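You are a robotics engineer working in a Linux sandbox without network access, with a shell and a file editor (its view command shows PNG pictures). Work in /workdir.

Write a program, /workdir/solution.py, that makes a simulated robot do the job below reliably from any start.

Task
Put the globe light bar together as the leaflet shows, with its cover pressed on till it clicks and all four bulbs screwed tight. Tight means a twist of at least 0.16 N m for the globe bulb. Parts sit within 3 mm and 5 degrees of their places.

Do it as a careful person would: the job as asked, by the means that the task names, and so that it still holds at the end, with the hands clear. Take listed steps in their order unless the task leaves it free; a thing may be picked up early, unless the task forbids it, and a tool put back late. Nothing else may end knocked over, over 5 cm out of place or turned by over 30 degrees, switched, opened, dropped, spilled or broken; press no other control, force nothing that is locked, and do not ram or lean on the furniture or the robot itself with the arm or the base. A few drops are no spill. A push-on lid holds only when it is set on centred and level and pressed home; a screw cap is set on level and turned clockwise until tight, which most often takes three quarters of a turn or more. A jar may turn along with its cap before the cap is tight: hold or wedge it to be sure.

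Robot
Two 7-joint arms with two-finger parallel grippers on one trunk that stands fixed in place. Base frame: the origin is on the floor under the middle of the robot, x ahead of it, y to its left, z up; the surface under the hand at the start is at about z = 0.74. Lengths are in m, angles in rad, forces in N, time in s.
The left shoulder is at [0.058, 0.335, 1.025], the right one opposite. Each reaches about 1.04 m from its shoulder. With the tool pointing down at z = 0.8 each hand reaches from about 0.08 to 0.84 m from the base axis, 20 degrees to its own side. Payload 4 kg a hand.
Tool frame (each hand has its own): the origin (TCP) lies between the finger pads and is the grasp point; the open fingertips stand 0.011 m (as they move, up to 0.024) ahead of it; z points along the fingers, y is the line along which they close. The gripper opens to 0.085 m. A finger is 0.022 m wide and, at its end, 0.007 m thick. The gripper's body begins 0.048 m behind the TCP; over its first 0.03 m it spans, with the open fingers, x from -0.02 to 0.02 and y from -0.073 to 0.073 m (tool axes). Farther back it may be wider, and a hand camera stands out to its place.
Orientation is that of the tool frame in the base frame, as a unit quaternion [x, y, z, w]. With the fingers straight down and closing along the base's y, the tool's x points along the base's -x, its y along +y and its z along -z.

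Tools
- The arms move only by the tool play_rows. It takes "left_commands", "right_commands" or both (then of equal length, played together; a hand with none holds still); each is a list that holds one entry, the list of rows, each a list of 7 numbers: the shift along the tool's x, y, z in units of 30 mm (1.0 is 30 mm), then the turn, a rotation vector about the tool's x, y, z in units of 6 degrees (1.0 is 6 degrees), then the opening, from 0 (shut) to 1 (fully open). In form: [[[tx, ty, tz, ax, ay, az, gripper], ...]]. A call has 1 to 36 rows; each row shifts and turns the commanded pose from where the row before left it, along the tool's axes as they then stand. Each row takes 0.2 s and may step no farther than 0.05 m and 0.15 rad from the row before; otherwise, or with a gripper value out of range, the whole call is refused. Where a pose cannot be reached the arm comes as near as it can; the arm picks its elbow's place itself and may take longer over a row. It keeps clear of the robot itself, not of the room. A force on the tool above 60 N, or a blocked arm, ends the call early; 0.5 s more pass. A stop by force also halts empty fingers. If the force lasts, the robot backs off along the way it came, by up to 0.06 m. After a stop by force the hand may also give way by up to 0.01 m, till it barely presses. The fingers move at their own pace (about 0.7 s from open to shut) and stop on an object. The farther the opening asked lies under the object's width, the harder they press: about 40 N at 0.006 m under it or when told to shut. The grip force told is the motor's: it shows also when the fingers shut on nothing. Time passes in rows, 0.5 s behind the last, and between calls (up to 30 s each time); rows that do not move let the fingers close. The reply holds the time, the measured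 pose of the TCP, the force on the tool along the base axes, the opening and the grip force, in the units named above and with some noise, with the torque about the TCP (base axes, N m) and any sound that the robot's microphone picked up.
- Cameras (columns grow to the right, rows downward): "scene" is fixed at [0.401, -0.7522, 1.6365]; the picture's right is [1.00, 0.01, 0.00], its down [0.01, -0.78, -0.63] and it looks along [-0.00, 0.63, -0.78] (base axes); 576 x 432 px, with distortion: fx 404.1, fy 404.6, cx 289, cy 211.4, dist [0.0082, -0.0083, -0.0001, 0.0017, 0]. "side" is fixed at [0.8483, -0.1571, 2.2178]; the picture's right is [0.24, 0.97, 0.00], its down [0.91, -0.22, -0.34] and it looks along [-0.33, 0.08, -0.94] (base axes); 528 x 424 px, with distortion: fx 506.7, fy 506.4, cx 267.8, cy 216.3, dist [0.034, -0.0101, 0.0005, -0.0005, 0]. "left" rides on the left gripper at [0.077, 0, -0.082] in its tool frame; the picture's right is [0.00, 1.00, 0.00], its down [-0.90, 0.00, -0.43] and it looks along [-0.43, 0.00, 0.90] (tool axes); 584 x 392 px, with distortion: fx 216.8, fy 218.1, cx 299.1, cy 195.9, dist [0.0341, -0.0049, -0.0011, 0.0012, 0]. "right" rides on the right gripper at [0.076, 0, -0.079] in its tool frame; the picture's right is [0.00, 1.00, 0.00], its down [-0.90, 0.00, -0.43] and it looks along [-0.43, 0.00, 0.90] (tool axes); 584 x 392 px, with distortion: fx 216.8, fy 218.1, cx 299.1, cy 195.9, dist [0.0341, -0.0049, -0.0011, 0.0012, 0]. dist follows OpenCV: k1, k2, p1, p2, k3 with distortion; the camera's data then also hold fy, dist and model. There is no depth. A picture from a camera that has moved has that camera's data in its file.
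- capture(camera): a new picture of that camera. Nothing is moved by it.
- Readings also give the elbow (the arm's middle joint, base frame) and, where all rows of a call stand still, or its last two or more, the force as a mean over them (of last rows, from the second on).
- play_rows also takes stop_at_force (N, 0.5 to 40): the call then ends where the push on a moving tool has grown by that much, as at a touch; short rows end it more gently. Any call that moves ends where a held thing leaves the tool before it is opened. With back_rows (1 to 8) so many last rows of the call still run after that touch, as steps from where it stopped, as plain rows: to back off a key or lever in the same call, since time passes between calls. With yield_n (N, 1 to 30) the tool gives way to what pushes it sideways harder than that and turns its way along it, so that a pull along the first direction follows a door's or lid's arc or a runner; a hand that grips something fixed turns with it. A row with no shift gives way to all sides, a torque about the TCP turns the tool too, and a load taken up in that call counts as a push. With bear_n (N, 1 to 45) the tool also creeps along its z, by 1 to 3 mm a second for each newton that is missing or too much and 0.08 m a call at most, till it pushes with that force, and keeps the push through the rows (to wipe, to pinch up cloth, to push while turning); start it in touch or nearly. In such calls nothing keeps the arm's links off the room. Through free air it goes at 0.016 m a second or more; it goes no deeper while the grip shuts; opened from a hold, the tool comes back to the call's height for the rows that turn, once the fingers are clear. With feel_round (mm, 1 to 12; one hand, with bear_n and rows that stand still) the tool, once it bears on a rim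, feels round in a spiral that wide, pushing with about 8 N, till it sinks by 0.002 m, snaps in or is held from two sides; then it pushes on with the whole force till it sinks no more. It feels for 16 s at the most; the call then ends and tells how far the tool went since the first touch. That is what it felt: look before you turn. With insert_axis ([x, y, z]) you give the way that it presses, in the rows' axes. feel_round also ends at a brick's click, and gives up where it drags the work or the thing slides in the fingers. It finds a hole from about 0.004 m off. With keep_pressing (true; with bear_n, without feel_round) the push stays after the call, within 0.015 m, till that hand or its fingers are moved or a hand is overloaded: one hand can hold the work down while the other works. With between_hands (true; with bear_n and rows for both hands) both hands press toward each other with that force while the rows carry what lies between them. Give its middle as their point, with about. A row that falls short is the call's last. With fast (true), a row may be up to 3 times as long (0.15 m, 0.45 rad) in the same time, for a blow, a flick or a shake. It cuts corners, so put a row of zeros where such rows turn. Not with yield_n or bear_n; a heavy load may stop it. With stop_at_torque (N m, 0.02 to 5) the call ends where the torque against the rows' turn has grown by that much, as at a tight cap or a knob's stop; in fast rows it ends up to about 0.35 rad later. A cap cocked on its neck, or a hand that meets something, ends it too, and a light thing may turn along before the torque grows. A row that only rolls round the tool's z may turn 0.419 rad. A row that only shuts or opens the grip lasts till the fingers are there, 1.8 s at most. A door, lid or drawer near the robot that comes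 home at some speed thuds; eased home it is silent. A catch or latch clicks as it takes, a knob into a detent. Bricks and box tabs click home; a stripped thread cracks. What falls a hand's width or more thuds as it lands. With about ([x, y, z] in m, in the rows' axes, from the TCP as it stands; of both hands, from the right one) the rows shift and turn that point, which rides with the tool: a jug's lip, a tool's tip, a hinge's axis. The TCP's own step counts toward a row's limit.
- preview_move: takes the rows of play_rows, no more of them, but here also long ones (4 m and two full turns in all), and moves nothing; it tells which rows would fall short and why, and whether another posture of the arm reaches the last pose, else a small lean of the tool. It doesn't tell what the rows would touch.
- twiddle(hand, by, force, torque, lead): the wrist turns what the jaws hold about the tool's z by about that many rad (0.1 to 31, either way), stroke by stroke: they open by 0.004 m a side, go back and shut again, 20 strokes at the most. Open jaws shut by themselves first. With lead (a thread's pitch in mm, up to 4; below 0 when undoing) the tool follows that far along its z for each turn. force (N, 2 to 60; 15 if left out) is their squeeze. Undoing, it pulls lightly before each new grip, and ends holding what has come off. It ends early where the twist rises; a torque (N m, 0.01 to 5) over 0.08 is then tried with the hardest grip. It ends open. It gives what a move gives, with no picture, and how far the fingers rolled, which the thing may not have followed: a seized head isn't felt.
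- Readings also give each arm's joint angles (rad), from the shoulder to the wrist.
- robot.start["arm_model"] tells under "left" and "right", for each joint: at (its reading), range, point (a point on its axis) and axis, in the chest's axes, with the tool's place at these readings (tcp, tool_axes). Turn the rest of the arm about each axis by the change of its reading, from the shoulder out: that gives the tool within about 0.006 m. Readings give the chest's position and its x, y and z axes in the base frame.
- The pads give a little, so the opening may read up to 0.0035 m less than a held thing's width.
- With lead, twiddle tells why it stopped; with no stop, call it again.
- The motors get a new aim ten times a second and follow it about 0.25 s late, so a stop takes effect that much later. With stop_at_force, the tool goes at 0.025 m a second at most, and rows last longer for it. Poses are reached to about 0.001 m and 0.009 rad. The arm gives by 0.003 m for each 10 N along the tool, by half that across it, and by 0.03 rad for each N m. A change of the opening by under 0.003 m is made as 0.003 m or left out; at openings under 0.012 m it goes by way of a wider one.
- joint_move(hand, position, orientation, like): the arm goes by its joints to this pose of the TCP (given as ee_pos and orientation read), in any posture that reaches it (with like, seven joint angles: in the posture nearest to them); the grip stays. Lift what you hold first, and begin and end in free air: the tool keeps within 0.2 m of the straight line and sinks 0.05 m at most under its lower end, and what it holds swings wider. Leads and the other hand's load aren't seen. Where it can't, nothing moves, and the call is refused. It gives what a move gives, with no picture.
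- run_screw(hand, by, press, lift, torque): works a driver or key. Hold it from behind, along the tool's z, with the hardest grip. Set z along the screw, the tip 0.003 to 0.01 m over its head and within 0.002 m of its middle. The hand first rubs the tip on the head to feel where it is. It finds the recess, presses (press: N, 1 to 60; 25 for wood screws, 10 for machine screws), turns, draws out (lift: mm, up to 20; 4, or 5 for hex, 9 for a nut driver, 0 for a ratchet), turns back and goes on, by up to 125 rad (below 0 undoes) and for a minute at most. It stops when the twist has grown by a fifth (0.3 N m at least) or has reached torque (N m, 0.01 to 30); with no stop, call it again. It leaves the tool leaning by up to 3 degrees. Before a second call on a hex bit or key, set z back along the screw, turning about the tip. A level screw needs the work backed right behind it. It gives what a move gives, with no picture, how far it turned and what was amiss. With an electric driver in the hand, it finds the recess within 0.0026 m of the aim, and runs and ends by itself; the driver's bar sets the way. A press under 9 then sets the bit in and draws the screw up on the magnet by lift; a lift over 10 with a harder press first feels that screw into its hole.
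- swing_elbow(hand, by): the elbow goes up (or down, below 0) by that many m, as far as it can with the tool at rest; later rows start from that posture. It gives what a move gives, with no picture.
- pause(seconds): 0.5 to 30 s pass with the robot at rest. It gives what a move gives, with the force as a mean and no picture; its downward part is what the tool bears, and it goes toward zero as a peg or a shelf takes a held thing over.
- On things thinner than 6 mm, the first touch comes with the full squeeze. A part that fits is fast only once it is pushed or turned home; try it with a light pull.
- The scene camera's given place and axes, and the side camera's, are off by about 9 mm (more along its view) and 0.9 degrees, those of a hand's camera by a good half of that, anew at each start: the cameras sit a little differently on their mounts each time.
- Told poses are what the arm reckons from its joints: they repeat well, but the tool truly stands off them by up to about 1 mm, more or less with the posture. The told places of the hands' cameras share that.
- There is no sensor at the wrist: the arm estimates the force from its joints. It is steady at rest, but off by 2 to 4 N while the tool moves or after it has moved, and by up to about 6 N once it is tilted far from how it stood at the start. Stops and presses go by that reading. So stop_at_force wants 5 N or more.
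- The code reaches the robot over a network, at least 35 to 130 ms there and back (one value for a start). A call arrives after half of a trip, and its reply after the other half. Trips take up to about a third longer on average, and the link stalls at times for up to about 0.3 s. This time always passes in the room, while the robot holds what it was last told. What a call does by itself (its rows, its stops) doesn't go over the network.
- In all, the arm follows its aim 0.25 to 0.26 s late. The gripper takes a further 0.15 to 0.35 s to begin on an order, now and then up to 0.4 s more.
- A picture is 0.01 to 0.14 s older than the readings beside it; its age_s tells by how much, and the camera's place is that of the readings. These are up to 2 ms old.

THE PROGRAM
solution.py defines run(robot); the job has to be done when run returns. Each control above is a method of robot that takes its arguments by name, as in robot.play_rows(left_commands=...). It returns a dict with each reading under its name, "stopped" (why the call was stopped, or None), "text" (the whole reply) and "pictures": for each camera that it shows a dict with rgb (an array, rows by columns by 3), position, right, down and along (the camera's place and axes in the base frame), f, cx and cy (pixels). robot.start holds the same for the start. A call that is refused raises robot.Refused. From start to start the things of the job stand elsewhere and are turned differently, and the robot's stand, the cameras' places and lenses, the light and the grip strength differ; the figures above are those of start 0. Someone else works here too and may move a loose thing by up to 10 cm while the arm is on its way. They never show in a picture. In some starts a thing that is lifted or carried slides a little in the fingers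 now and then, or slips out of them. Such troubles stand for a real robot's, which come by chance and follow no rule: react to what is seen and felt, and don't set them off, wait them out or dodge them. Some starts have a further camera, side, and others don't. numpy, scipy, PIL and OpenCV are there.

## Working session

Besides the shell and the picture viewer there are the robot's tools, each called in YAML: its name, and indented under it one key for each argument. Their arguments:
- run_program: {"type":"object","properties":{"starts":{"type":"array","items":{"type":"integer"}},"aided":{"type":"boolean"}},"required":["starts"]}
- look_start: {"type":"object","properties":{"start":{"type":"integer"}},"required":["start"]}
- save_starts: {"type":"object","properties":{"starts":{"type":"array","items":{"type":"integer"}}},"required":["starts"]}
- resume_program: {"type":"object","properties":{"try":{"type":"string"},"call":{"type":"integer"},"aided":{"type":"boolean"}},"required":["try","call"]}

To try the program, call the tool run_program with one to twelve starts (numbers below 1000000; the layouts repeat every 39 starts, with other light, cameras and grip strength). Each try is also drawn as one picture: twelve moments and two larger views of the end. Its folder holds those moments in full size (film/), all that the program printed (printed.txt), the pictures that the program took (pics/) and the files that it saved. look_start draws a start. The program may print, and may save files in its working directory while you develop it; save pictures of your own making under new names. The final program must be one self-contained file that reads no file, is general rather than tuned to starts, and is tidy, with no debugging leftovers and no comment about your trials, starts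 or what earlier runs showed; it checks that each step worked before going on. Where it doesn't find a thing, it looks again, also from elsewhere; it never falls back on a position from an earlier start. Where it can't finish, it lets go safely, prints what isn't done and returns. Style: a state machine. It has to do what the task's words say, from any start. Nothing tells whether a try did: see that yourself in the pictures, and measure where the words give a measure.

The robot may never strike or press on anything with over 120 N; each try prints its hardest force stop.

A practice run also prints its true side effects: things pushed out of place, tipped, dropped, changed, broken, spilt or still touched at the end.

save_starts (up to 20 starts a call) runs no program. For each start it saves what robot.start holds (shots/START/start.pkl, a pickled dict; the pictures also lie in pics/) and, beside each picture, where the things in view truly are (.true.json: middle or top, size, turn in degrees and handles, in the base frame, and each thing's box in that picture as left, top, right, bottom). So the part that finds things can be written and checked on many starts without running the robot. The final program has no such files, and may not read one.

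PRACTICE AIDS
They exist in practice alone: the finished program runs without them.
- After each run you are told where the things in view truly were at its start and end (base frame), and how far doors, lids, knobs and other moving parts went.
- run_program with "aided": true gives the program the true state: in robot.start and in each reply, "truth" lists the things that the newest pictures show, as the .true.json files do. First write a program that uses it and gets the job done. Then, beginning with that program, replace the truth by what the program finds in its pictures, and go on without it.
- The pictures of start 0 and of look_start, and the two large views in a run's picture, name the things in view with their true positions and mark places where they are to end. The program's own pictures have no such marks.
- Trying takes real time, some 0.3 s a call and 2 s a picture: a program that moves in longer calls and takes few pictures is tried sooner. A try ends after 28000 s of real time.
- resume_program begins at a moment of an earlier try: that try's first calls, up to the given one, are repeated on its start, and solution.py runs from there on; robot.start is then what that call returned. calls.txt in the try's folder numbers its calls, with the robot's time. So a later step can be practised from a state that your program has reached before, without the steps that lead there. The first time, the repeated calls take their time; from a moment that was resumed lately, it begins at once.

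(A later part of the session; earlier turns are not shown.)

```bash
cd /workdir && cat src/50_arm.py src/40_table.py
```

```text
# ------------------------------------------------------------------ the arms

FINGERS_DOWN = np.diag([1.0, -1.0, -1.0])
WRIST, FOREARM, UPPER_ARM = 0.3095, 0.314, 0.42
HOVER = 0.08            # the hand looks from this far above a grip or a seat


class Hindered(Exception):
    """A move did not end where it was meant to."""


class Unreachable(Hindered):
    """The arm has no way to a pose."""


def aimed(point, direction, facing):
    """The tool at a point, along a direction, with its camera side toward the azimuth facing."""
    return pose(point, turn_between(-UP, direction) @ turn(UP * facing) @ FINGERS_DOWN)


def facing_of(tools):
    x, z = tools[..., :3, 0], tools[..., :3, 2]
    level = x + (z - UP) * (x[..., 2] / (1 - z[..., 2]))[..., None]
    return np.arctan2(level[..., 1], level[..., 0])


def alike(a, b):
    """Whether two tool poses lie about over one another and face the same way."""
    return np.linalg.norm((a - b)[:2, 3]) < 0.12 and abs(wrap(facing_of(a) - facing_of(b))) < 0.3


class Arm:
    """One arm with its hand and camera. Every move starts from the pose last read."""

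    def __init__(self, robot, side, sounds):
        self.robot, self.side, self.sign = robot, side, 1 if side == "left" else -1
        model = robot.start["arm_model"][side]
        self.shoulder = np.add(robot.start["chest position"], model["point"][1])
        self.roll_sense = -np.sign(np.dot(model["axis"][6], model["tool_axes"][2]))
        self.mount = None       # how its camera truly sits, once calibrated
        self.bar = None         # the bar's frame as this arm reckons it
        self.sounds = sounds    # the snaps and pops heard so far, shared by both arms
        self.fell_short = False
        self.note(robot.start)
        self.camera = local(self.tool, robot.start["pictures"][side]["position"])
        self.opening = FULL_GAP
        self.home = aimed((0.36, 0.38 * self.sign, 1.04), -UP, -2.0 * self.sign)

    def note(self, reply):
        self.reply = reply
        rotation = Rotation.from_quat(reply[self.side + "_orientation"]).as_matrix()
        self.tool = pose(reply[self.side + "_ee_pos"], rotation)
        self.gap = reply[self.side + "_finger_gap"]
        self.joints = reply[self.side + "_joint angles"]
        return self.listen(reply)

    def listen(self, reply):
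        self.sounds += re.findall(r"\b(?:snap|pop)\b", reply["text"])
        return reply

    def look(self):
        """A picture, its camera placed from the TCP so that both share the arm's errors."""
        picture = self.listen(self.robot.capture(camera=self.side))["pictures"][self.side]
        picture = dict(picture, position=apply(self.tool, self.camera))
        return View(picture, self.mount, self.tool, self.gap)

    @property
    def gripping(self):
        return self.gap > self.opening + 0.003

    @property
    def contorted(self):
        """Whether the wrist has flipped over, or the joints could not follow a move."""
        return self.fell_short or (self.joints[5] < 0 and abs(self.joints[4]) > 1.6)

    def holds(self, width):
        return self.gripping and -0.0045 < self.gap - width < 0.0025

    def wrist(self, tools):
        return tools[..., :3, 3] - WRIST * tools[..., :3, 2] - self.shoulder

    def bearing(self, tools):
        """The forearm's azimuth, with the elbow held a little outward."""
        wrist = self.wrist(tools)
        return np.arctan2(wrist[..., 1], wrist[..., 0]) - 0.2 * self.sign

    def roll(self, tools):
        return wrap(facing_of(tools) - self.bearing(tools))

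    def strain(self, tools, lift=0.0):
        """How awkward poses are for this arm, also when lifted; infinite where out of reach."""
        wrist = self.wrist(tools) + UP * lift
        length = np.linalg.norm(wrist, axis=-1)
        at_wrist = np.arccos(np.clip(
            (length ** 2 + FOREARM ** 2 - UPPER_ARM ** 2) / (2 * length * FOREARM), -1, 1))
        slope = np.arcsin(wrist[..., 2] / length) - at_wrist
        forearm = unit(wrist * (1, 1, 0)) * np.cos(slope)[..., None] + UP * np.sin(slope)[..., None]
        bend = np.arccos(np.clip(np.sum(forearm * tools[..., :3, 2], -1), -1, 1))
        tilt, roll = np.arccos(np.clip(-tools[..., 2, 2], -1, 1)), np.abs(self.roll(tools))
        cost = ((tilt / 0.6) ** 2 + 2 * ramp(length, 0.68, 0.73) + 2 * ramp(-length, -0.34, -0.27)
                + ramp(roll, 2.2, 2.75) + ramp(-bend, -0.35, 0) + ramp(bend, 1.7, 2.0))
        crossed = (tools[..., 1, 3] * self.sign < -0.2) | (wrist[..., 1] * self.sign < -0.5)
        within = (length > 0.27) & (length < 0.728) & (roll < 2.75) & (bend < 2.0) & (tilt < 1.1)
        return np.where(within & ~crossed, cost, np.inf)

    def glide(self, start, goal, step=0.04):
        """The poses from start to goal, turning the way round that the last joint allows."""
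        first = self.roll(start)
        if abs(first) > 2.6 and alike(start, self.tool):
            told = self.roll_sense * self.joints[6]
            first = told + wrap(first - told)
        swing = self.roll(goal) - first + self.bearing(goal) - self.bearing(start)
        if alike(start, goal):
            swing = wrap(swing)
        rotation = np.hypot(swing, np.linalg.norm(goal[:3, 2] - start[:3, 2]))
        for count in itertools.count(int(max(apart(start, goal) / step, rotation / 0.13)) + 1):
            poses = [aimed(start[:3, 3] + share * (goal - start)[:3, 3],
                           unit(start[:3, 2] + share * (goal - start)[:3, 2]),
                           facing_of(start) + share * swing)
                     for share in np.arange(1, count + 1) / count]
            if max(angle_of(inverse(a) @ b) for a, b in zip([start] + poses, poses)) < 0.14:
                return poses

    def path(self, stops, step=0.04, start=None):
        """The poses through these stops, resting for a row at each."""
        poses, last = [], self.tool if start is None else start
        for stop in stops:
            poses += self.glide(last, stop, step)
            poses.append(poses[-1])
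            last = stop
        return poses

    def rows(self, poses, start=None):
        starts = [self.tool if start is None else start, *poses]
        steps = [inverse(a) @ b for a, b in zip(starts, poses)]
        return [[*map(float, step[:3, 3] / 0.03),
                 *map(float, Rotation.from_matrix(step[:3, :3]).as_rotvec(degrees=True) / 6),
                 self.opening / FULL_GAP] for step in steps]

    def play(self, rows, **options):
        for first in range(0, len(rows), 36):
            commands = {self.side + "_commands": [rows[first:first + 36]]}
            if self.note(self.robot.play_rows(**commands, **options))["stopped"]:
                break
        return self.reply

    def can_follow(self, poses):
        """Whether the robot expects to follow these poses."""
        few = poses[::-int(np.ceil(len(poses) / 36))][::-1]
        try:
            reply = self.robot.preview_move(**{self.side + "_commands": [self.rows(few)]})
        except self.robot.Refused:
            return True
        return "would fall short" not in reply["text"]

    def move(self, *stops, step=0.04):
        for _ in range(3):
            if self.play(self.rows(self.path(stops, step)))["stopped"]:
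                raise Hindered(self.reply["stopped"])
            stops = stops[-1:]
            miss = inverse(self.tool) @ stops[0]
            if np.linalg.norm(miss[:3, 3]) < 0.004 and angle_of(miss) < 0.03:
                return
            if np.linalg.norm(miss[:3, 3]) > 0.03 or angle_of(miss) > 0.2:
                break
        self.fell_short = True
        raise Unreachable("the arm fell short")

    def go_home_by_joints(self):
        """Take the home pose in the arm's usual posture. This needs free air all round."""
        like = [*self.joints[:4], 0.0, 1.3, float(self.roll_sense * self.roll(self.home))]
        self.note(self.robot.joint_move(
            hand=self.side, position=self.home[:3, 3].tolist(), like=like,
            orientation=Rotation.from_matrix(self.home[:3, :3]).as_quat().tolist()))

    def lower(self, depth, force=8.0, step=0.004):
        """Go straight down until something is touched, and tell whether it was."""
        rows = self.rows(self.glide(self.tool, raised(self.tool, -depth), step))
        return bool(self.play(rows, stop_at_force=force)["stopped"])

    def settle_at(self, goal, points):
        """Come down to a pose till these points of the tool frame are right to a hair."""
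        for _ in range(3):
            self.move(raised(goal, 0.009), goal, step=0.01)
            if np.abs(apply(self.tool, points) - apply(goal, points))[:, :2].max() < 0.00035:
                return

    def set_gap(self, gap):
        self.opening = min(gap, FULL_GAP)
        self.play(self.rows([self.tool]))


# ----------------------------------------------------------------- the table

class Table:
    """What is known to be on the table, and where the room round it is free."""
    CELL, HALF = 0.01, 0.9

    def __init__(self, bar, leaflet):
        self.bar, self.leaflet = Thing("bar", bar), Thing("leaflet", leaflet)
        self.parts = []
        self.slack = 0.0        # by how much the hand's margin may shrink, if it must
        self.axes = bar         # the frame of the map
        self.cells = grid((0, 0), self.HALF, self.CELL, -TABLE)
        self.bare = np.zeros(self.cells.shape[:2], bool)
        self.low, self.high = np.full(2, -self.HALF), np.full(2, self.HALF)     # the mat's corners
        self.to_clutter = np.zeros(self.bare.shape)

    def fixtures(self):
        racks = [Thing("rack", self.bar.frame @ pose((*rack, 0))) for rack in RACKS]
        return [self.bar, self.leaflet, *racks]

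    def things(self, *but):
        return [thing for thing in self.fixtures() + self.parts if thing not in but]

    def loose(self, kind=None):
        return [part for part in self.parts if part.slot is None and kind in (None, part.kind)]

    def mounted(self, kind):
        return [part for part in self.parts if part.slot is not None and part.kind == kind]

    def open_slots(self, kind):
        taken = [part.slot for part in self.mounted(kind)]
        return [slot for slot in range(KINDS[kind].count) if slot not in taken]

    def seat(self, kind, slot):
        return self.bar.frame @ pose((0 if kind == "cover" else SLOTS[slot], 0, KINDS[kind].seat))

    def map_mat(self, view):
        """Note where the mat is bare. Its rim counts as a wall, the rest at the back as clutter."""
        self.bare |= view.value(view.mat * view.clear, apply(self.axes, self.cells)) > 0.9
        wide = cv2.morphologyEx(self.bare.astype(np.uint8), cv2.MORPH_OPEN, np.ones((3, 3)))
        count, labels, stats, _ = cv2.connectedComponentsWithStats(wide)
        if count > 1:
            mat = self.cells[labels == 1 + stats[1:, cv2.CC_STAT_AREA].argmax()]
            self.low, self.high = np.percentile(mat[:, :2], (0.3, 99.7), axis=0)
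        known = clearance(apply(self.axes, self.cells + UP * 0.002), self.things()) < 0.03
        clutter = ~self.bare & ~known & (self.cells[..., 1] > 0.2)
        clutter = cv2.morphologyEx(clutter.astype(np.uint8), cv2.MORPH_OPEN, np.ones((4, 4)))
        self.to_clutter = self.CELL * (cv2.distanceTransform(1 - clutter, cv2.DIST_L2, 5) - 0.5)

    def on_mat(self, points, margin=0.0):
        flat = local(self.axes, points)[..., :2]
        return ((flat > self.low + margin) & (flat < self.high - margin)).all(-1)

    def room(self, points, things):
        """For each point, the distance to the table top, walls, clutter and these things."""
        u, v, z = np.moveaxis(local(self.axes, points), -1, 0)
        i, j = (np.clip(np.round((w + self.HALF) / self.CELL), 0, len(self.cells) - 1).astype(int)
                for w in (u, v))
        back = self.high[1] - np.where(z > 0.4, 0.18, 0.02)
        return np.minimum.reduce([z, u - self.low[0], self.high[0] - u, back - v,
                                  np.maximum(self.to_clutter[i, j], z - 0.14),
                                  clearance(points, things)])

    def hand_room(self, tools, gap, things):
        points, margins = hand_skin(round(gap, 3))
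        swept = np.stack([apply(tool, points) for tool in tools])
        return (self.room(swept, things) - margins).min()

    def shows_seated(self, view, kind, slot, quality):
        """Whether a picture shows a part in that slot, with at least that quality."""
        seat = self.seat(kind, slot)
        found = fit(kind, seat, [view], (0.001, 0.001, 0.002, 0.005, 0.005, 0.005), [self.bar])
        at_height = abs(found.frame[2, 3] - seat[2, 3]) < 0.005
        return found.quality > quality and found.count > 30 and at_height

    def seek(self, kind, views, near, half):
        """Scan the newest picture for a missing part, which may have fallen over or into a slot."""
        view = views[-1]
        self.scan(view, [kind] if kind in ("holder", "sleeve") else [])
        if kind == "cover" and self.find_cover(views, near, half):
            return
        quality = {"holder": 0.58, "cover": 0.64}.get(kind, 0.52)   # the bar shares their edges
        for slot in self.open_slots(kind):
            seat = self.seat(kind, slot)
            if apart(seat, view.frame) < 0.36 and self.shows_seated(view, kind, slot, quality):
                self.parts.append(Thing(kind, seat, slot=slot))

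    def scan(self, view, toppled=()):
        """Bring the loose holders, sleeves and bulbs in line with a hand camera's picture.

        The kinds given as toppled are also sought lying on their sides.
        """
        self.map_mat(view)
        small = [part for part in self.loose() if part.kind != "cover"]
        height = view.eye[2] - TABLE
        ahead = view.eye + view.frame[:3, 2] * height
        postures = [("bulb", True), ("holder", False), ("sleeve", False)]
        postures += [(kind, True) for kind in toppled]
        found = [self.examine(kind, lying, middle, view, small) for kind, lying in postures
                 for middle in spot_parts(kind, lying, view, ahead, min(0.4, 1.4 * height))]
        found = [item for item in found if item]
        for part in small:
            spotted = any(new.kind == part.kind and apart(new.frame, part.frame) < 0.004
                          for _, new in found)
            if not spotted and np.linalg.norm(part.middle - view.eye) < 0.3:
                again = self.examine(part.kind, part.toppled, part.middle, view, small)
                found += [again] if again else []
        fresh = []
        for _, part in sorted(found, key=lambda item: -item[0]):
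            if all(np.linalg.norm(part.middle - other.middle) > 0.028 for other in fresh):
                fresh.append(part)
        confirmed = [self.merge(part, small) for part in fresh]
        for part in small:
            middle = part.middle + 0.006 * spokes(6)
            if (part not in confirmed and np.linalg.norm(part.middle - view.eye) < 0.45
                    and view.shows(middle, self.things(part)).all()
                    and view.value(view.mat, middle).mean() > 0.8):
                self.parts.remove(part)
        return confirmed

    def examine(self, kind, lying, middle, view, known):
        """The quality and the part, if a picture bears out a part at that place."""
        fixed, distance = self.things(*known), np.linalg.norm(middle - view.eye)
        if kind == "bulb":
            middle = wedged(middle, view, fixed)
        foot = np.array([[*middle[:2], TABLE + 0.002]])
        in_clutter = local(self.axes, middle)[1] > self.high[1] - 0.12
        if (distance > 0.5 or in_clutter or not self.on_mat(middle, -0.02)
                or clearance(foot, fixed)[0] < 0.008 or not view.shows(middle[None], fixed)[0]):
            return None
        there = [part for part in known if np.linalg.norm(part.middle - middle) < 0.03]
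        same = next((part for part in there if part.kind == kind), None)
        found = measure(kind, lying, middle, view, self.things(*there), same)
        toppled = lying and kind != "bulb"
        unlikely = toppled and kind == "holder" and not (same and same.toppled)
        if found.quality < (0.62 if unlikely else 0.5) or found.count < 30 - 8 * toppled:
            return None
        return found.quality, Thing(kind, found.frame, distance)

    def merge(self, part, known):
        """Enter a part that was just seen; a closer look counts for more than an earlier one."""
        for old in known:
            distance = np.linalg.norm(old.middle - part.middle)
            if distance < 0.025:
                moved = distance > 0.008 and old.kind == part.kind
                if moved or part.seen_from < 1.2 * old.seen_from:
                    old.kind, old.frame, old.seen_from = part.kind, part.frame, part.seen_from
                return old
        self.parts.append(part)
        return part

    def find_cover(self, views, near, half):
        """Enter the cover, if these pictures show it within that distance of a point."""
        self.parts = [part for part in self.parts if part not in self.loose("cover")]
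        frame, score = find_cover(views, near, half)
        found = fit("cover", frame, views, (0.003, 0.003, 0, 0, 0, 0.012), self.things())
        if score < 0.55 or found.quality < 0.45 or self.bar.distance(found.frame[:3, 3]) < 0.01:
            return None
        cover = Thing("cover", found.frame)
        self.parts = [part for part in self.parts
                      if part.slot is not None or cover.distance(part.middle) > 0.005] + [cover]
        return cover
```

```bash
cd /workdir && cat src/70_job.py
```

```text
# ------------------------------------------------------------------- the job

TIGHT = 0.30            # N m, well above the 0.16 asked for
# Where a part does not go in, it is tried aside: along the pads, across them, and turned.
NUDGES = np.array([(0, 0, 0), (1, 0, 0), (-1, 0, 0), (0, 0, 0), (0, 1, 0), (0, -1, 0),
                   (0, 0, 1), (0, 0, -1), (2, 0, 0), (-2, 0, 0), (1, -1, 1), (-1, 1, -1)])


class Job:
    """The state machine. Each state is a method that returns the next state.

    locate -> survey -> choose -> reach -> grip -> carry -> insert -> check -> choose ...
    After the cover comes press, after a bulb tighten. A part that is in the way, or out
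    of one arm's reach, goes by put_down. A missing part leads to search, a move that was
    stopped to recover. It ends in finish.
    """

    def __init__(self, robot):
        self.robot = robot
        self.sounds = []
        self.arms = [Arm(robot, side, self.sounds) for side in ("right", "left")]
        self.table = None
        self.plan = None
        self.holding = False
        self.searches = 0
        self.mishaps = 0

    def run(self):
        state = self.locate
        for _ in range(700):
            try:
                state = state()
            except (Hindered, self.robot.Refused) as trouble:
                print(f"{state.__name__}: {trouble}")
                state = self.retry(self.recover)
            if state is None:
                return
        self.finish()

    def retry(self, state):
        self.mishaps += 1
        return state if self.mishaps < 30 else self.finish

    @property
    def clicked(self):
        """The cover snaps as it goes home, and pops if it comes loose again."""
        return self.sounds[-1:] == ["snap"]

    @property
    def ready_arms(self):
        """The arms whose cameras are calibrated."""
        return [arm for arm in self.arms if arm.mount is not None]

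    # Moving and looking, for all states.

    def use(self, arm):
        """Make an arm the working one, with the other one out of its way."""
        for other in self.arms:
            if other is not arm:
                self.park(other)
        self.arm = arm
        if arm.bar is not None:
            self.table.bar.frame = arm.bar

    def load_of(self, arm):
        return self.plan if self.holding and arm is self.arm else None

    def park(self, arm):
        """Draw an arm back. A contorted one goes without turning its hand, then by its joints."""
        if arm.contorted:
            arm.fell_short = False
            facing = facing_of(arm.tool) + arm.bearing(arm.home) - arm.bearing(arm.tool)
            back = aimed(arm.home[:3, 3], -UP, facing)
            arm.play(arm.rows(arm.path(route(self.table, arm, arm.tool, back, self.load_of(arm)))))
            if apart(arm.tool, arm.home) < 0.15:
                arm.go_home_by_joints()
        if apart(arm.tool, arm.home) > 0.02:
            arm.move(*route(self.table, arm, arm.tool, arm.home, self.load_of(arm)))

    def travel(self, goal):
        stops = route(self.table, self.arm, self.arm.tool, goal, self.load_of(self.arm))
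        self.arm.move(*stops, step=0.025 if self.holding else 0.04)

    def view_of(self, point, distance, facing=None):
        """Point the working hand at a point and take a picture; None where it cannot."""
        facing = facing_of(self.arm.tool) if facing is None else facing
        facings = facing + 0.3 * np.array([0, 1, -1, 2, -2, 3, -3])
        tool = viewpoint(self.table, self.arm, point, distance, facings)
        if tool is None:
            return None
        try:
            self.travel(tool)
        except Unreachable:
            self.park(self.arm)
            return None
        return self.arm.look()

    def view_from_aside(self, point, distance, swing):
        """A picture of a point with the hand turned by that much, the way it has room to turn."""
        way = -np.sign(self.arm.roll(self.arm.tool))
        return self.view_of(point, distance, facing_of(self.arm.tool) + way * swing)

    def nearest_arm(self, point):
        return min(self.ready_arms, key=lambda arm: np.linalg.norm(arm.shoulder - point))

    def expect_load(self):
        if not self.arm.holds(self.plan.width):
            raise Hindered(f"the {self.plan.part.kind} is not in the fingers as it was")

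    def look_at_load(self):
        """Take a picture, and measure how the part sits in the fingers."""
        arm, plan = self.arm, self.plan
        part, view = plan.part, arm.look()
        frame = arm.tool @ inverse(plan.grasp)
        pivot = arm.tool @ pose(UP * KINDS[part.kind].behind)
        spin = {"holder": 0.08, "cover": 0.006, "sleeve": 0.0, "bulb": 0.03}[part.kind]
        found = fit(part.kind, frame, [view],
                    (0.001, 0.0007, 0.0004, 0.004, 0.008, spin), pivot=pivot)
        for drop in (0.0, 0.013):       # it may have slid
            slid = fit(part.kind, raised(frame, -drop), [view],
                       (0.004, 0.0007, 0.004, 0.01, 0.08, 1.5 * spin), pivot=pivot)
            if slid.quality > max(found.quality, 0.3) + 0.1 + 4 * drop:
                found = slid
        if found.quality > 0.4:
            plan.grasp = inverse(found.frame) @ arm.tool
        part.frame = arm.tool @ inverse(plan.grasp)
        return view

    def seat_in(self, view, kind, slot):
        """The frame that a part is to take, as this picture shows its place."""
        table = self.table
        if kind in ("holder", "cover"):
            found = fit("bar", table.bar.frame, [view], (0.0012, 0.0012, 0.0005, 0, 0, 0.005),
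                        table.things(table.bar))
            change = found.frame @ inverse(table.bar.frame)
        else:
            holder = table.seat("holder", slot)
            found = fit("socket", holder, [view], (0.0012, 0.0012, 0.0002, 0, 0, 0),
                        [self.plan.part])
            change = found.frame @ inverse(holder)
        return (change if found.quality > 0.35 else np.eye(4)) @ table.seat(kind, slot)

    def placing(self, goal):
        """The tool pose that brings the held part to a goal with the least turn."""
        plan, kind = self.plan, self.plan.part.kind
        frame = self.arm.tool @ inverse(plan.grasp)
        rotation = turn_between(frame[:3, 2], goal[:3, 2]) @ frame[:3, :3]
        if kind in ("holder", "cover") and plan.slot is not None:
            error = yaw_of(goal) - yaw_of(rotation)
            rotation = turn(UP * wrap(error, 2 * np.pi / KINDS[kind].turns)) @ rotation
        return pose(goal[:3, 3], rotation) @ plan.grasp

    def let_go(self):
        self.arm.set_gap(self.plan.width + NARROW + 0.001)
        self.plan.part.frame = self.arm.tool @ inverse(self.plan.grasp)
        self.holding = False
        self.arm.move(pulled_in(self.arm, raised(self.arm.tool, HOVER)), step=0.025)

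    # The states.

    def locate(self):
        """Find the bar and the leaflet, if need be with the hands drawn back."""
        pictures = self.robot.start["pictures"]
        for rise in (0.05, 0.05, None):
            arms = {arm.side: arm for arm in self.arms}
            views = [View(picture, tool=arms[name].tool if name in arms else None)
                     for name, picture in pictures.items()]
            bar, score = find_bar(views, (0.5, 0), 0.6, np.arange(0, 2 * np.pi, 0.04))
            if score > 0.4:
                leaflet, _ = find_leaflet(views, bar)
                leaflet = fit("leaflet", leaflet, views, (0.015, 0.008, 0, 0, 0, 0.03)).frame
                self.table = Table(bar, leaflet)
                for view in views:
                    self.table.map_mat(view)
                return self.survey
            if rise:
                for arm in self.arms:
                    arm.move(shifted(arm.tool, (-0.04, 0.06 * arm.sign, rise)))
                pictures = {name: self.robot.capture(camera=name)["pictures"][name]
                            for name in pictures}
        return self.finish

    def survey(self):
        """Calibrate each hand's camera on the bar, and look over its half of the table."""
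        table, seen = self.table, []
        for arm in self.arms:
            side = np.sign(local(table.axes, arm.shoulder)[0])
            point = apply(table.axes, (0.08 * side, 0, BAR_TOP))
            if np.linalg.norm(point - arm.shoulder) > 0.85:
                continue
            self.use(arm)
            toward = np.arctan2(*(point - arm.shoulder)[1::-1]) - 0.2 * arm.sign
            rolls = np.sign(arm.roll(arm.tool)) * np.array([2.4, 1.4, 0.2, -0.9, -2.2])
            views = [self.view_of(point + along * side * table.axes[:3, 0], distance, toward + roll)
                     for roll, distance, along in zip(rolls, (0.2, 0.11, 0.18, 0.11, 0.15),
                                                      (0, 0.07, -0.13, -0.13, 0.07))]
            views = [view for view in views if view is not None]
            result = calibrate(views, table.bar.frame)
            if result is None:
                continue
            arm.mount, arm.bar = result
            table.bar.frame = arm.bar
            for view in views:
                view.remount(arm.mount)
            for u, v, facing in ((0.3, 0.12, side), (0.3, -0.05, 2 * side)):
                view = self.view_of(apply(table.axes, (u * side, v, 0)), 0.26,
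                                    yaw_of(table.axes) + np.pi / 2 + facing * -np.pi / 2)
                views += [view] if view else []
            seen += views
        if not seen:
            return self.retry(self.survey)
        leaflet = fit("leaflet", table.leaflet.frame, seen, (0.008, 0.008, 0, 0, 0, 0.02))
        table.leaflet.frame = leaflet.frame
        table.find_cover(seen, table.bar.point, 0.4)
        for view in seen:
            table.scan(view)
        return self.choose

    def next_kind(self):
        return next((kind for kind in KINDS if self.table.open_slots(kind)), None)

    def choose(self):
        """Pick the next thing to do, in the leaflet's order."""
        table, kind = self.table, self.next_kind()
        if table.mounted("cover") and not self.clicked:
            return self.press if table.mounted("cover")[0].failures < 3 else self.finish
        if any(not bulb.tight and bulb.failures < 3 for bulb in table.mounted("bulb")):
            return self.tighten
        if kind is None:
            return self.finish
        if self.arm.contorted:
            self.park(self.arm)
        for slack in (0.0, 0.003):
            table.slack = slack
            for plan in itertools.chain.from_iterable(self.options(kind, self.ready_arms)):
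                self.use(plan.arm)
                if self.feasible(plan):
                    self.plan = plan
                    return self.reach
        return self.search

    def effort(self, part, arm):
        """Parts near the arm come first, and those beside the bar, which may get shut in."""
        return (np.linalg.norm(part.point - arm.shoulder) + 0.2 * (part.failures + part.toppled)
                + 0.15 * (arm is not self.arm) + 3 * min(self.table.bar.distance(part.point), 0.08))

    def options(self, kind, arms):
        """Lists of plans: clear the bar, mount a part, move it to a better place, make it room."""
        table = self.table
        usable = [part for part in table.loose() if part.failures < 6]
        for part in usable if kind in ("holder", "cover") else ():
            if part.kind in ("sleeve", "bulb") and in_the_way(table, arms, part):
                yield relay_plans(table, arms, part)
        pairs = sorted(((part, arm) for part in usable if part.kind == kind for arm in arms),
                       key=lambda pair: self.effort(*pair))
        for part, arm in pairs:
            yield mounting_plans(table, arm, part)
        for part in dict.fromkeys(part for part, _ in pairs if kind != "cover"):
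            yield relay_plans(table, arms, part)
        for part, arm in pairs:
            others = [other for other in table.loose()
                      if other is not part and other.kind != "cover"]
            for plan in mounting_plans(table, arm, part, others)[:1]:
                for other in others:
                    if any(crowding(table, tool, plan.width, [other])[0] == np.inf
                           for tool in (plan.pick, plan.place)):
                        yield relay_plans(table, arms, other)

    def feasible(self, plan):
        """Whether a plan has a clear way that the robot expects to follow."""
        arm = plan.arm
        above_pick, above_place = raised(plan.pick, HOVER), raised(plan.place, HOVER)
        try:
            stops = [*route(self.table, arm, arm.tool, above_pick), plan.pick, above_pick,
                     *route(self.table, arm, above_pick, above_place, plan), plan.place]
        except Unreachable:
            return False
        return arm.can_follow(arm.path(stops))

    def search(self):
        """Look over the table again, from other places each time."""
        table, kind = self.table, self.next_kind()
        self.searches += 1
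        if self.searches > 8:
            return self.finish
        for part in table.loose():
            part.failures /= 2
        spots = [apply(table.axes, (u, v, 0))
                 for u in (-0.48, -0.24, 0, 0.24, 0.48) for v in (-0.1, 0.16)]
        last = self.arm.tool[:3, 3] * (1, 1, 0) + UP * TABLE
        views, before = [], list(table.parts)
        for spot in [last] + sorted(spots, key=lambda spot: np.linalg.norm(spot - last)):
            self.use(self.nearest_arm(spot))
            view = self.view_of(spot, 0.2, 1.9 * self.searches)
            if view is None:
                continue
            views.append(view)
            table.seek(kind, views, table.bar.point, 0.5)
            if any(part.kind == kind and part not in before for part in table.parts):
                break
        return self.choose

    def reach(self):
        """Go above the part and look again, since it may have been moved."""
        arm, plan, table = self.arm, self.plan, self.table
        part = plan.part
        arm.opening = plan.width + WIDE
        # The hand may shade a part: one that was found at this place twice over is trusted.
        trusted = part.failures >= 2 and part.kind != "cover"
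        for height, go in ((HOVER, self.travel), (0.04, arm.move)):
            planned = plan.pick
            go(raised(planned, height))
            if not self.sees(part, arm.look()) and not (trusted and part in table.parts):
                part.failures += 1
                return self.look_round
            shift = inverse(planned) @ plan.pick
            cost, arm.opening = crowding(table, plan.pick, plan.width, table.things(part), 0.001)
            if np.linalg.norm(shift[:3, 3]) > 0.012 or angle_of(shift) > 0.2 or cost == np.inf:
                part.failures += 0.3
                arm.move(raised(planned, HOVER))
                return self.choose
        return self.grip

    def sees(self, part, view):
        """Find the part in a close picture, keeping the planned grasp as it was in the room."""
        before = part.frame
        if part.kind == "cover":
            self.table.scan(view)
            found = fit("cover", before, [view], (0.002, 0.002, 0, 0, 0, 0.01),
                        self.table.things(part))
            part.frame = found.frame
            return found.quality > 0.45
        kind = part.kind
        part.seen_from = np.inf
        if part not in self.table.scan(view) or part.kind != kind:
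            return False
        rotation = turn_between(before[:3, 2], part.frame[:3, 2]) @ before[:3, :3]
        if kind == "holder" and not part.toppled:
            rotation = turn(UP * wrap(yaw_of(part.frame) - yaw_of(rotation), np.pi / 2)) @ rotation
        part.frame = pose(part.point, rotation)
        return True

    def look_round(self):
        """The part is not where it was: look at that spot from higher up, and from two sides."""
        table, part = self.table, self.plan.part
        table.parts = [other for other in table.parts if other is not part]
        before, views = list(table.parts), []
        self.arm.move(pulled_in(self.arm, raised(self.arm.tool, 0.04)))
        self.arm.opening = FULL_GAP
        spot = part.point * (1, 1, 0) + UP * TABLE
        for swing in (0, 1.5):
            view = self.view_from_aside(spot, 0.2, swing)
            if view is not None:
                views.append(view)
                table.seek(part.kind, views, spot, 0.2)
        for found in table.loose(part.kind):
            if found not in before:
                found.failures = part.failures
        return self.retry(self.choose)

    def grip(self):
        """Go down round the part, shut the fingers, and see by their gap that they hold it."""
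        arm, plan = self.arm, self.plan
        arm.move(raised(plan.pick, 0.034))
        if not arm.lower(arm.tool[2, 3] - plan.pick[2, 3]):
            before, opening = arm.tool, arm.opening
            arm.set_gap(plan.width - 0.009)
            if arm.holds(plan.width):
                centred = before @ pose(Y_AXIS * local(before, plan.part.middle)[1])
                plan.grasp = inverse(plan.part.frame) @ centred
                self.holding = True
                return self.carry
            arm.set_gap(opening)
        plan.part.failures += 1
        arm.move(raised(plan.pick, HOVER))
        return self.look_round

    def carry(self):
        """Lift the part, see how it is held, and take it above its place."""
        arm, plan = self.arm, self.plan
        arm.move(pulled_in(arm, raised(arm.tool, 0.06)), step=0.02)
        self.expect_load()
        self.look_at_load()
        self.travel(raised(plan.place, HOVER))
        return self.put_down if plan.slot is None else self.insert

    def insert(self):
        """Measure part and seat in one picture, lower the part, and feel whether it went in."""
        arm, plan, table = self.arm, self.plan, self.table
        name = plan.part.kind
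        kind, is_cover = KINDS[name], name == "cover"
        ends = np.array([(-0.14, 0, 0), (0.14, 0, 0)]) * is_cover - UP * BULB_TIP * (name == "bulb")
        seat = table.seat(name, plan.slot)
        for attempt, (along, across, turned) in enumerate(NUDGES):
            if attempt % 3 == 0:
                above = pulled_in(arm, raised(self.placing(seat), HOVER))
                aside = [shifted(above, -0.065 * table.axes[:3, 1])] * is_cover
                arm.move(above, *aside, step=0.025)
                self.expect_load()
                seat = self.seat_in(self.look_at_load(), name, plan.slot)
                tool = self.placing(seat)
                room = table.hand_room([tool], arm.gap + NARROW, table.things(plan.part))
                if room < -0.001 or arm.strain(tool) == np.inf:
                    break
                arm.move(*[above] * is_cover, raised(tool, kind.entry + 0.02), step=0.025)
            pads = unit(np.cross(tool[:3, 1], UP))
            nudge = kind.play * (along * pads + across * np.cross(UP, pads))
            spin = flat_pose(0, 0, 0, turned * (0.005 if is_cover else 0.045))
            aim = self.placing(shifted(seat, nudge) @ spin)
            arm.settle_at(raised(aim, kind.entry + 0.004), local(plan.grasp, ends))
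            arm.lower(kind.entry + 0.011, force=12.0 if is_cover else 8.0, step=0.003)
            self.expect_load()
            if arm.tool[2, 3] - tool[2, 3] < 0.0045:
                self.let_go()
                return self.check
            arm.move(raised(aim, kind.entry + 0.012), step=0.01)
        plan.part.failures += 1
        return self.take_back

    def check(self):
        """See that the part sits where it belongs, if need be from other sides too."""
        plan, table = self.plan, self.table
        part, seat = plan.part, table.seat(plan.part.kind, plan.slot)
        for swing in (0, 1.2, 2.4):
            view = self.view_from_aside(part.point, 0.13, swing) if swing else self.arm.look()
            if view is not None and table.shows_seated(view, part.kind, plan.slot, 0.35):
                part.slot, part.frame, part.failures = plan.slot, seat, 0
                table.scan(view)
                self.searches = 0
                return self.choose
        return self.look_round

    def take_back(self):
        """Find a free spot for a part that would not go in, to take it anew."""
        arm, plan, table = self.arm, self.plan, self.table
        arm.move(pulled_in(arm, raised(arm.tool, 0.04)))
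        things, kind = table.things(plan.part), plan.part.kind
        for spot in free_spots(table, plan.part, arm):
            goals = turned_copies(pose(spot), 24)
            if kind == "bulb":
                away, slope = unit(plan.grasp[:3, 2] * (1, 1, 0)), KINDS[kind].slope
                lying = turn_between(away * np.cos(slope) - UP * np.sin(slope), -UP)
                goals = turned_copies(pose(spot + UP * GLOBE, lying), 24)
            for goal in goals[np.argsort(arm.strain(goals @ plan.grasp, HOVER))[:8]]:
                tool = goal @ plan.grasp
                if (arm.strain(tool, HOVER) + crowding(table, tool, plan.width, things)[0] < np.inf
                        and clearance(apply(goal, part_skin(kind)), things).min() > 0.01):
                    plan.goal, plan.slot = goal, None
                    self.travel(raised(plan.place, HOVER))
                    return self.put_down
        return self.finish

    def put_down(self):
        """Lower the part till it touches the mat, and see where it came to rest."""
        arm, plan = self.arm, self.plan
        self.look_at_load()
        arm.move(raised(self.placing(plan.goal), 0.024), step=0.02)
        arm.lower(0.028, force=6.0, step=0.002)
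        self.let_go()
        plan.part.seen_from = np.inf
        plan.part.failures += 0.7
        self.table.scan(arm.look())
        return self.choose

    def press(self):
        """Press the cover with shut fingers till it clicks: in its middle, else near its ends."""
        table = self.table
        cover = table.mounted("cover")[0]
        point = apply(cover.frame, ((0, -0.095, 0.095)[int(cover.failures)], 0, COVER_HEIGHT))
        cover.failures += 1
        self.use(self.nearest_arm(point))
        arm = self.arm
        tool = viewpoint(table, arm, point, 0.08, yaw_of(table.axes) + np.array([np.pi, 0]))
        if tool is None:
            return self.choose
        arm.opening = 0.0
        self.travel(tool)
        touch = tool @ pose(UP * (0.08 - tip_ahead(0.0)))
        arm.move(raised(touch, 0.03))
        arm.lower(0.036, step=0.003)
        too_high = arm.tool[2, 3] - touch[2, 3] > 0.006
        for force in () if too_high else (20, 32, 45):
            if not self.clicked:
                arm.play(arm.rows([arm.tool] * 6), bear_n=force)
        arm.play(arm.rows(arm.path([tool])))
        if self.clicked:
            cover.failures = 0
        elif too_high and not table.mounted("sleeve"):
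            cover.slot, cover.frame = None, raised(cover.frame, 0.006)
        return self.choose

    def tighten(self):
        """Take a bulb that stands in its holder from above, and screw it in till it is tight."""
        table = self.table
        bulb = next(bulb for bulb in table.mounted("bulb") if not bulb.tight and bulb.failures < 3)
        bulb.failures += 1
        point = bulb.point + UP * KINDS["bulb"].behind
        tools = np.array([aimed(point, -UP, facing) for facing in SPINS])
        arm = min(self.ready_arms,
                  key=lambda arm: arm.strain(tools).min() + 2 * (arm is not self.arm))
        self.use(arm)
        rolls = np.abs(arm.roll(tools) - arm.roll(arm.tool))
        tool = tools[np.argmin(arm.strain(tools) + 0.1 * rolls)]
        above = pulled_in(arm, raised(tool, 0.05))
        arm.opening = KINDS["bulb"].width + 0.018
        self.travel(above)
        before = fit("bulb", bulb.frame, [arm.look()], (0.0012, 0.0012, 0.0005, 0, 0, 0))
        if before.quality > 0.4:
            tool = shifted(tool, (before.frame[:3, 3] - bulb.point) * (1, 1, 0))
        arm.settle_at(tool, np.zeros((1, 3)))
        rolled, reached = 0.0, False
        while not reached and rolled < 30:
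            reply = arm.note(self.robot.twiddle(hand=arm.side, by=22 - min(rolled, 18), force=15,
                                                torque=TIGHT, lead=THREAD_PITCH * 1000))
            rolled += max(abs(reply["fingers rolled"]), 2)
            reached = "torque asked" in (reply["stopped"] or "")
        arm.opening = arm.gap
        arm.move(above)
        after = fit("bulb", raised(before.frame, -THREAD_DEPTH / 2), [arm.look()],
                    (0.0003, 0.0003, 0.004, 0, 0, 0))
        sunk = table.seat("bulb", bulb.slot)[2, 3] - after.frame[2, 3]
        bulb.tight = reached and (rolled > 15 or sunk > 0.7 * THREAD_DEPTH)
        bulb.frame = raised(table.seat("bulb", bulb.slot), -np.clip(sunk, 0, THREAD_DEPTH))
        return self.choose

    def recover(self):
        """After a move that went wrong: get clear, and find out where the part is."""
        arm = self.arm
        lost = self.holding and not arm.gripping
        if lost:
            self.holding = False
            self.plan.part.frame = arm.tool @ inverse(self.plan.grasp)
        elif self.plan is not None:
            self.plan.part.failures += 1
        rise = max(0.0, TABLE + 0.15 - arm.tool[2, 3])
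        arm.play(arm.rows(arm.path([pulled_in(arm, raised(arm.tool, rise))], 0.025)))
        if lost:
            return self.look_round
        if self.table is not None and arm.contorted:
            self.park(arm)
        if self.holding:
            return self.take_back
        return self.choose if self.table and self.table.parts else self.locate

    def finish(self):
        """Leave the hands clear, and say what is not done."""
        if self.table is None:
            print("Not done: the light bar was not found.")
            return None
        for arm in self.arms:
            try:
                if self.holding and arm is self.arm:
                    arm.lower(0.25)
                    self.let_go()
                self.park(arm)
            except (Hindered, self.robot.Refused) as trouble:
                print(f"finish: {trouble}")
        missing = [f"{len(self.table.open_slots(kind))} {kind}(s) not mounted"
                   for kind in KINDS if self.table.open_slots(kind)]
        if self.table.mounted("cover") and not self.clicked:
            missing.append("the cover has not clicked")
        missing += ["a bulb is not tight" for bulb in self.table.mounted("bulb") if not bulb.tight]
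        print("Not done: " + "; ".join(missing) if missing else "Done.")
        return None


def run(robot):
    Job(robot).run()
```

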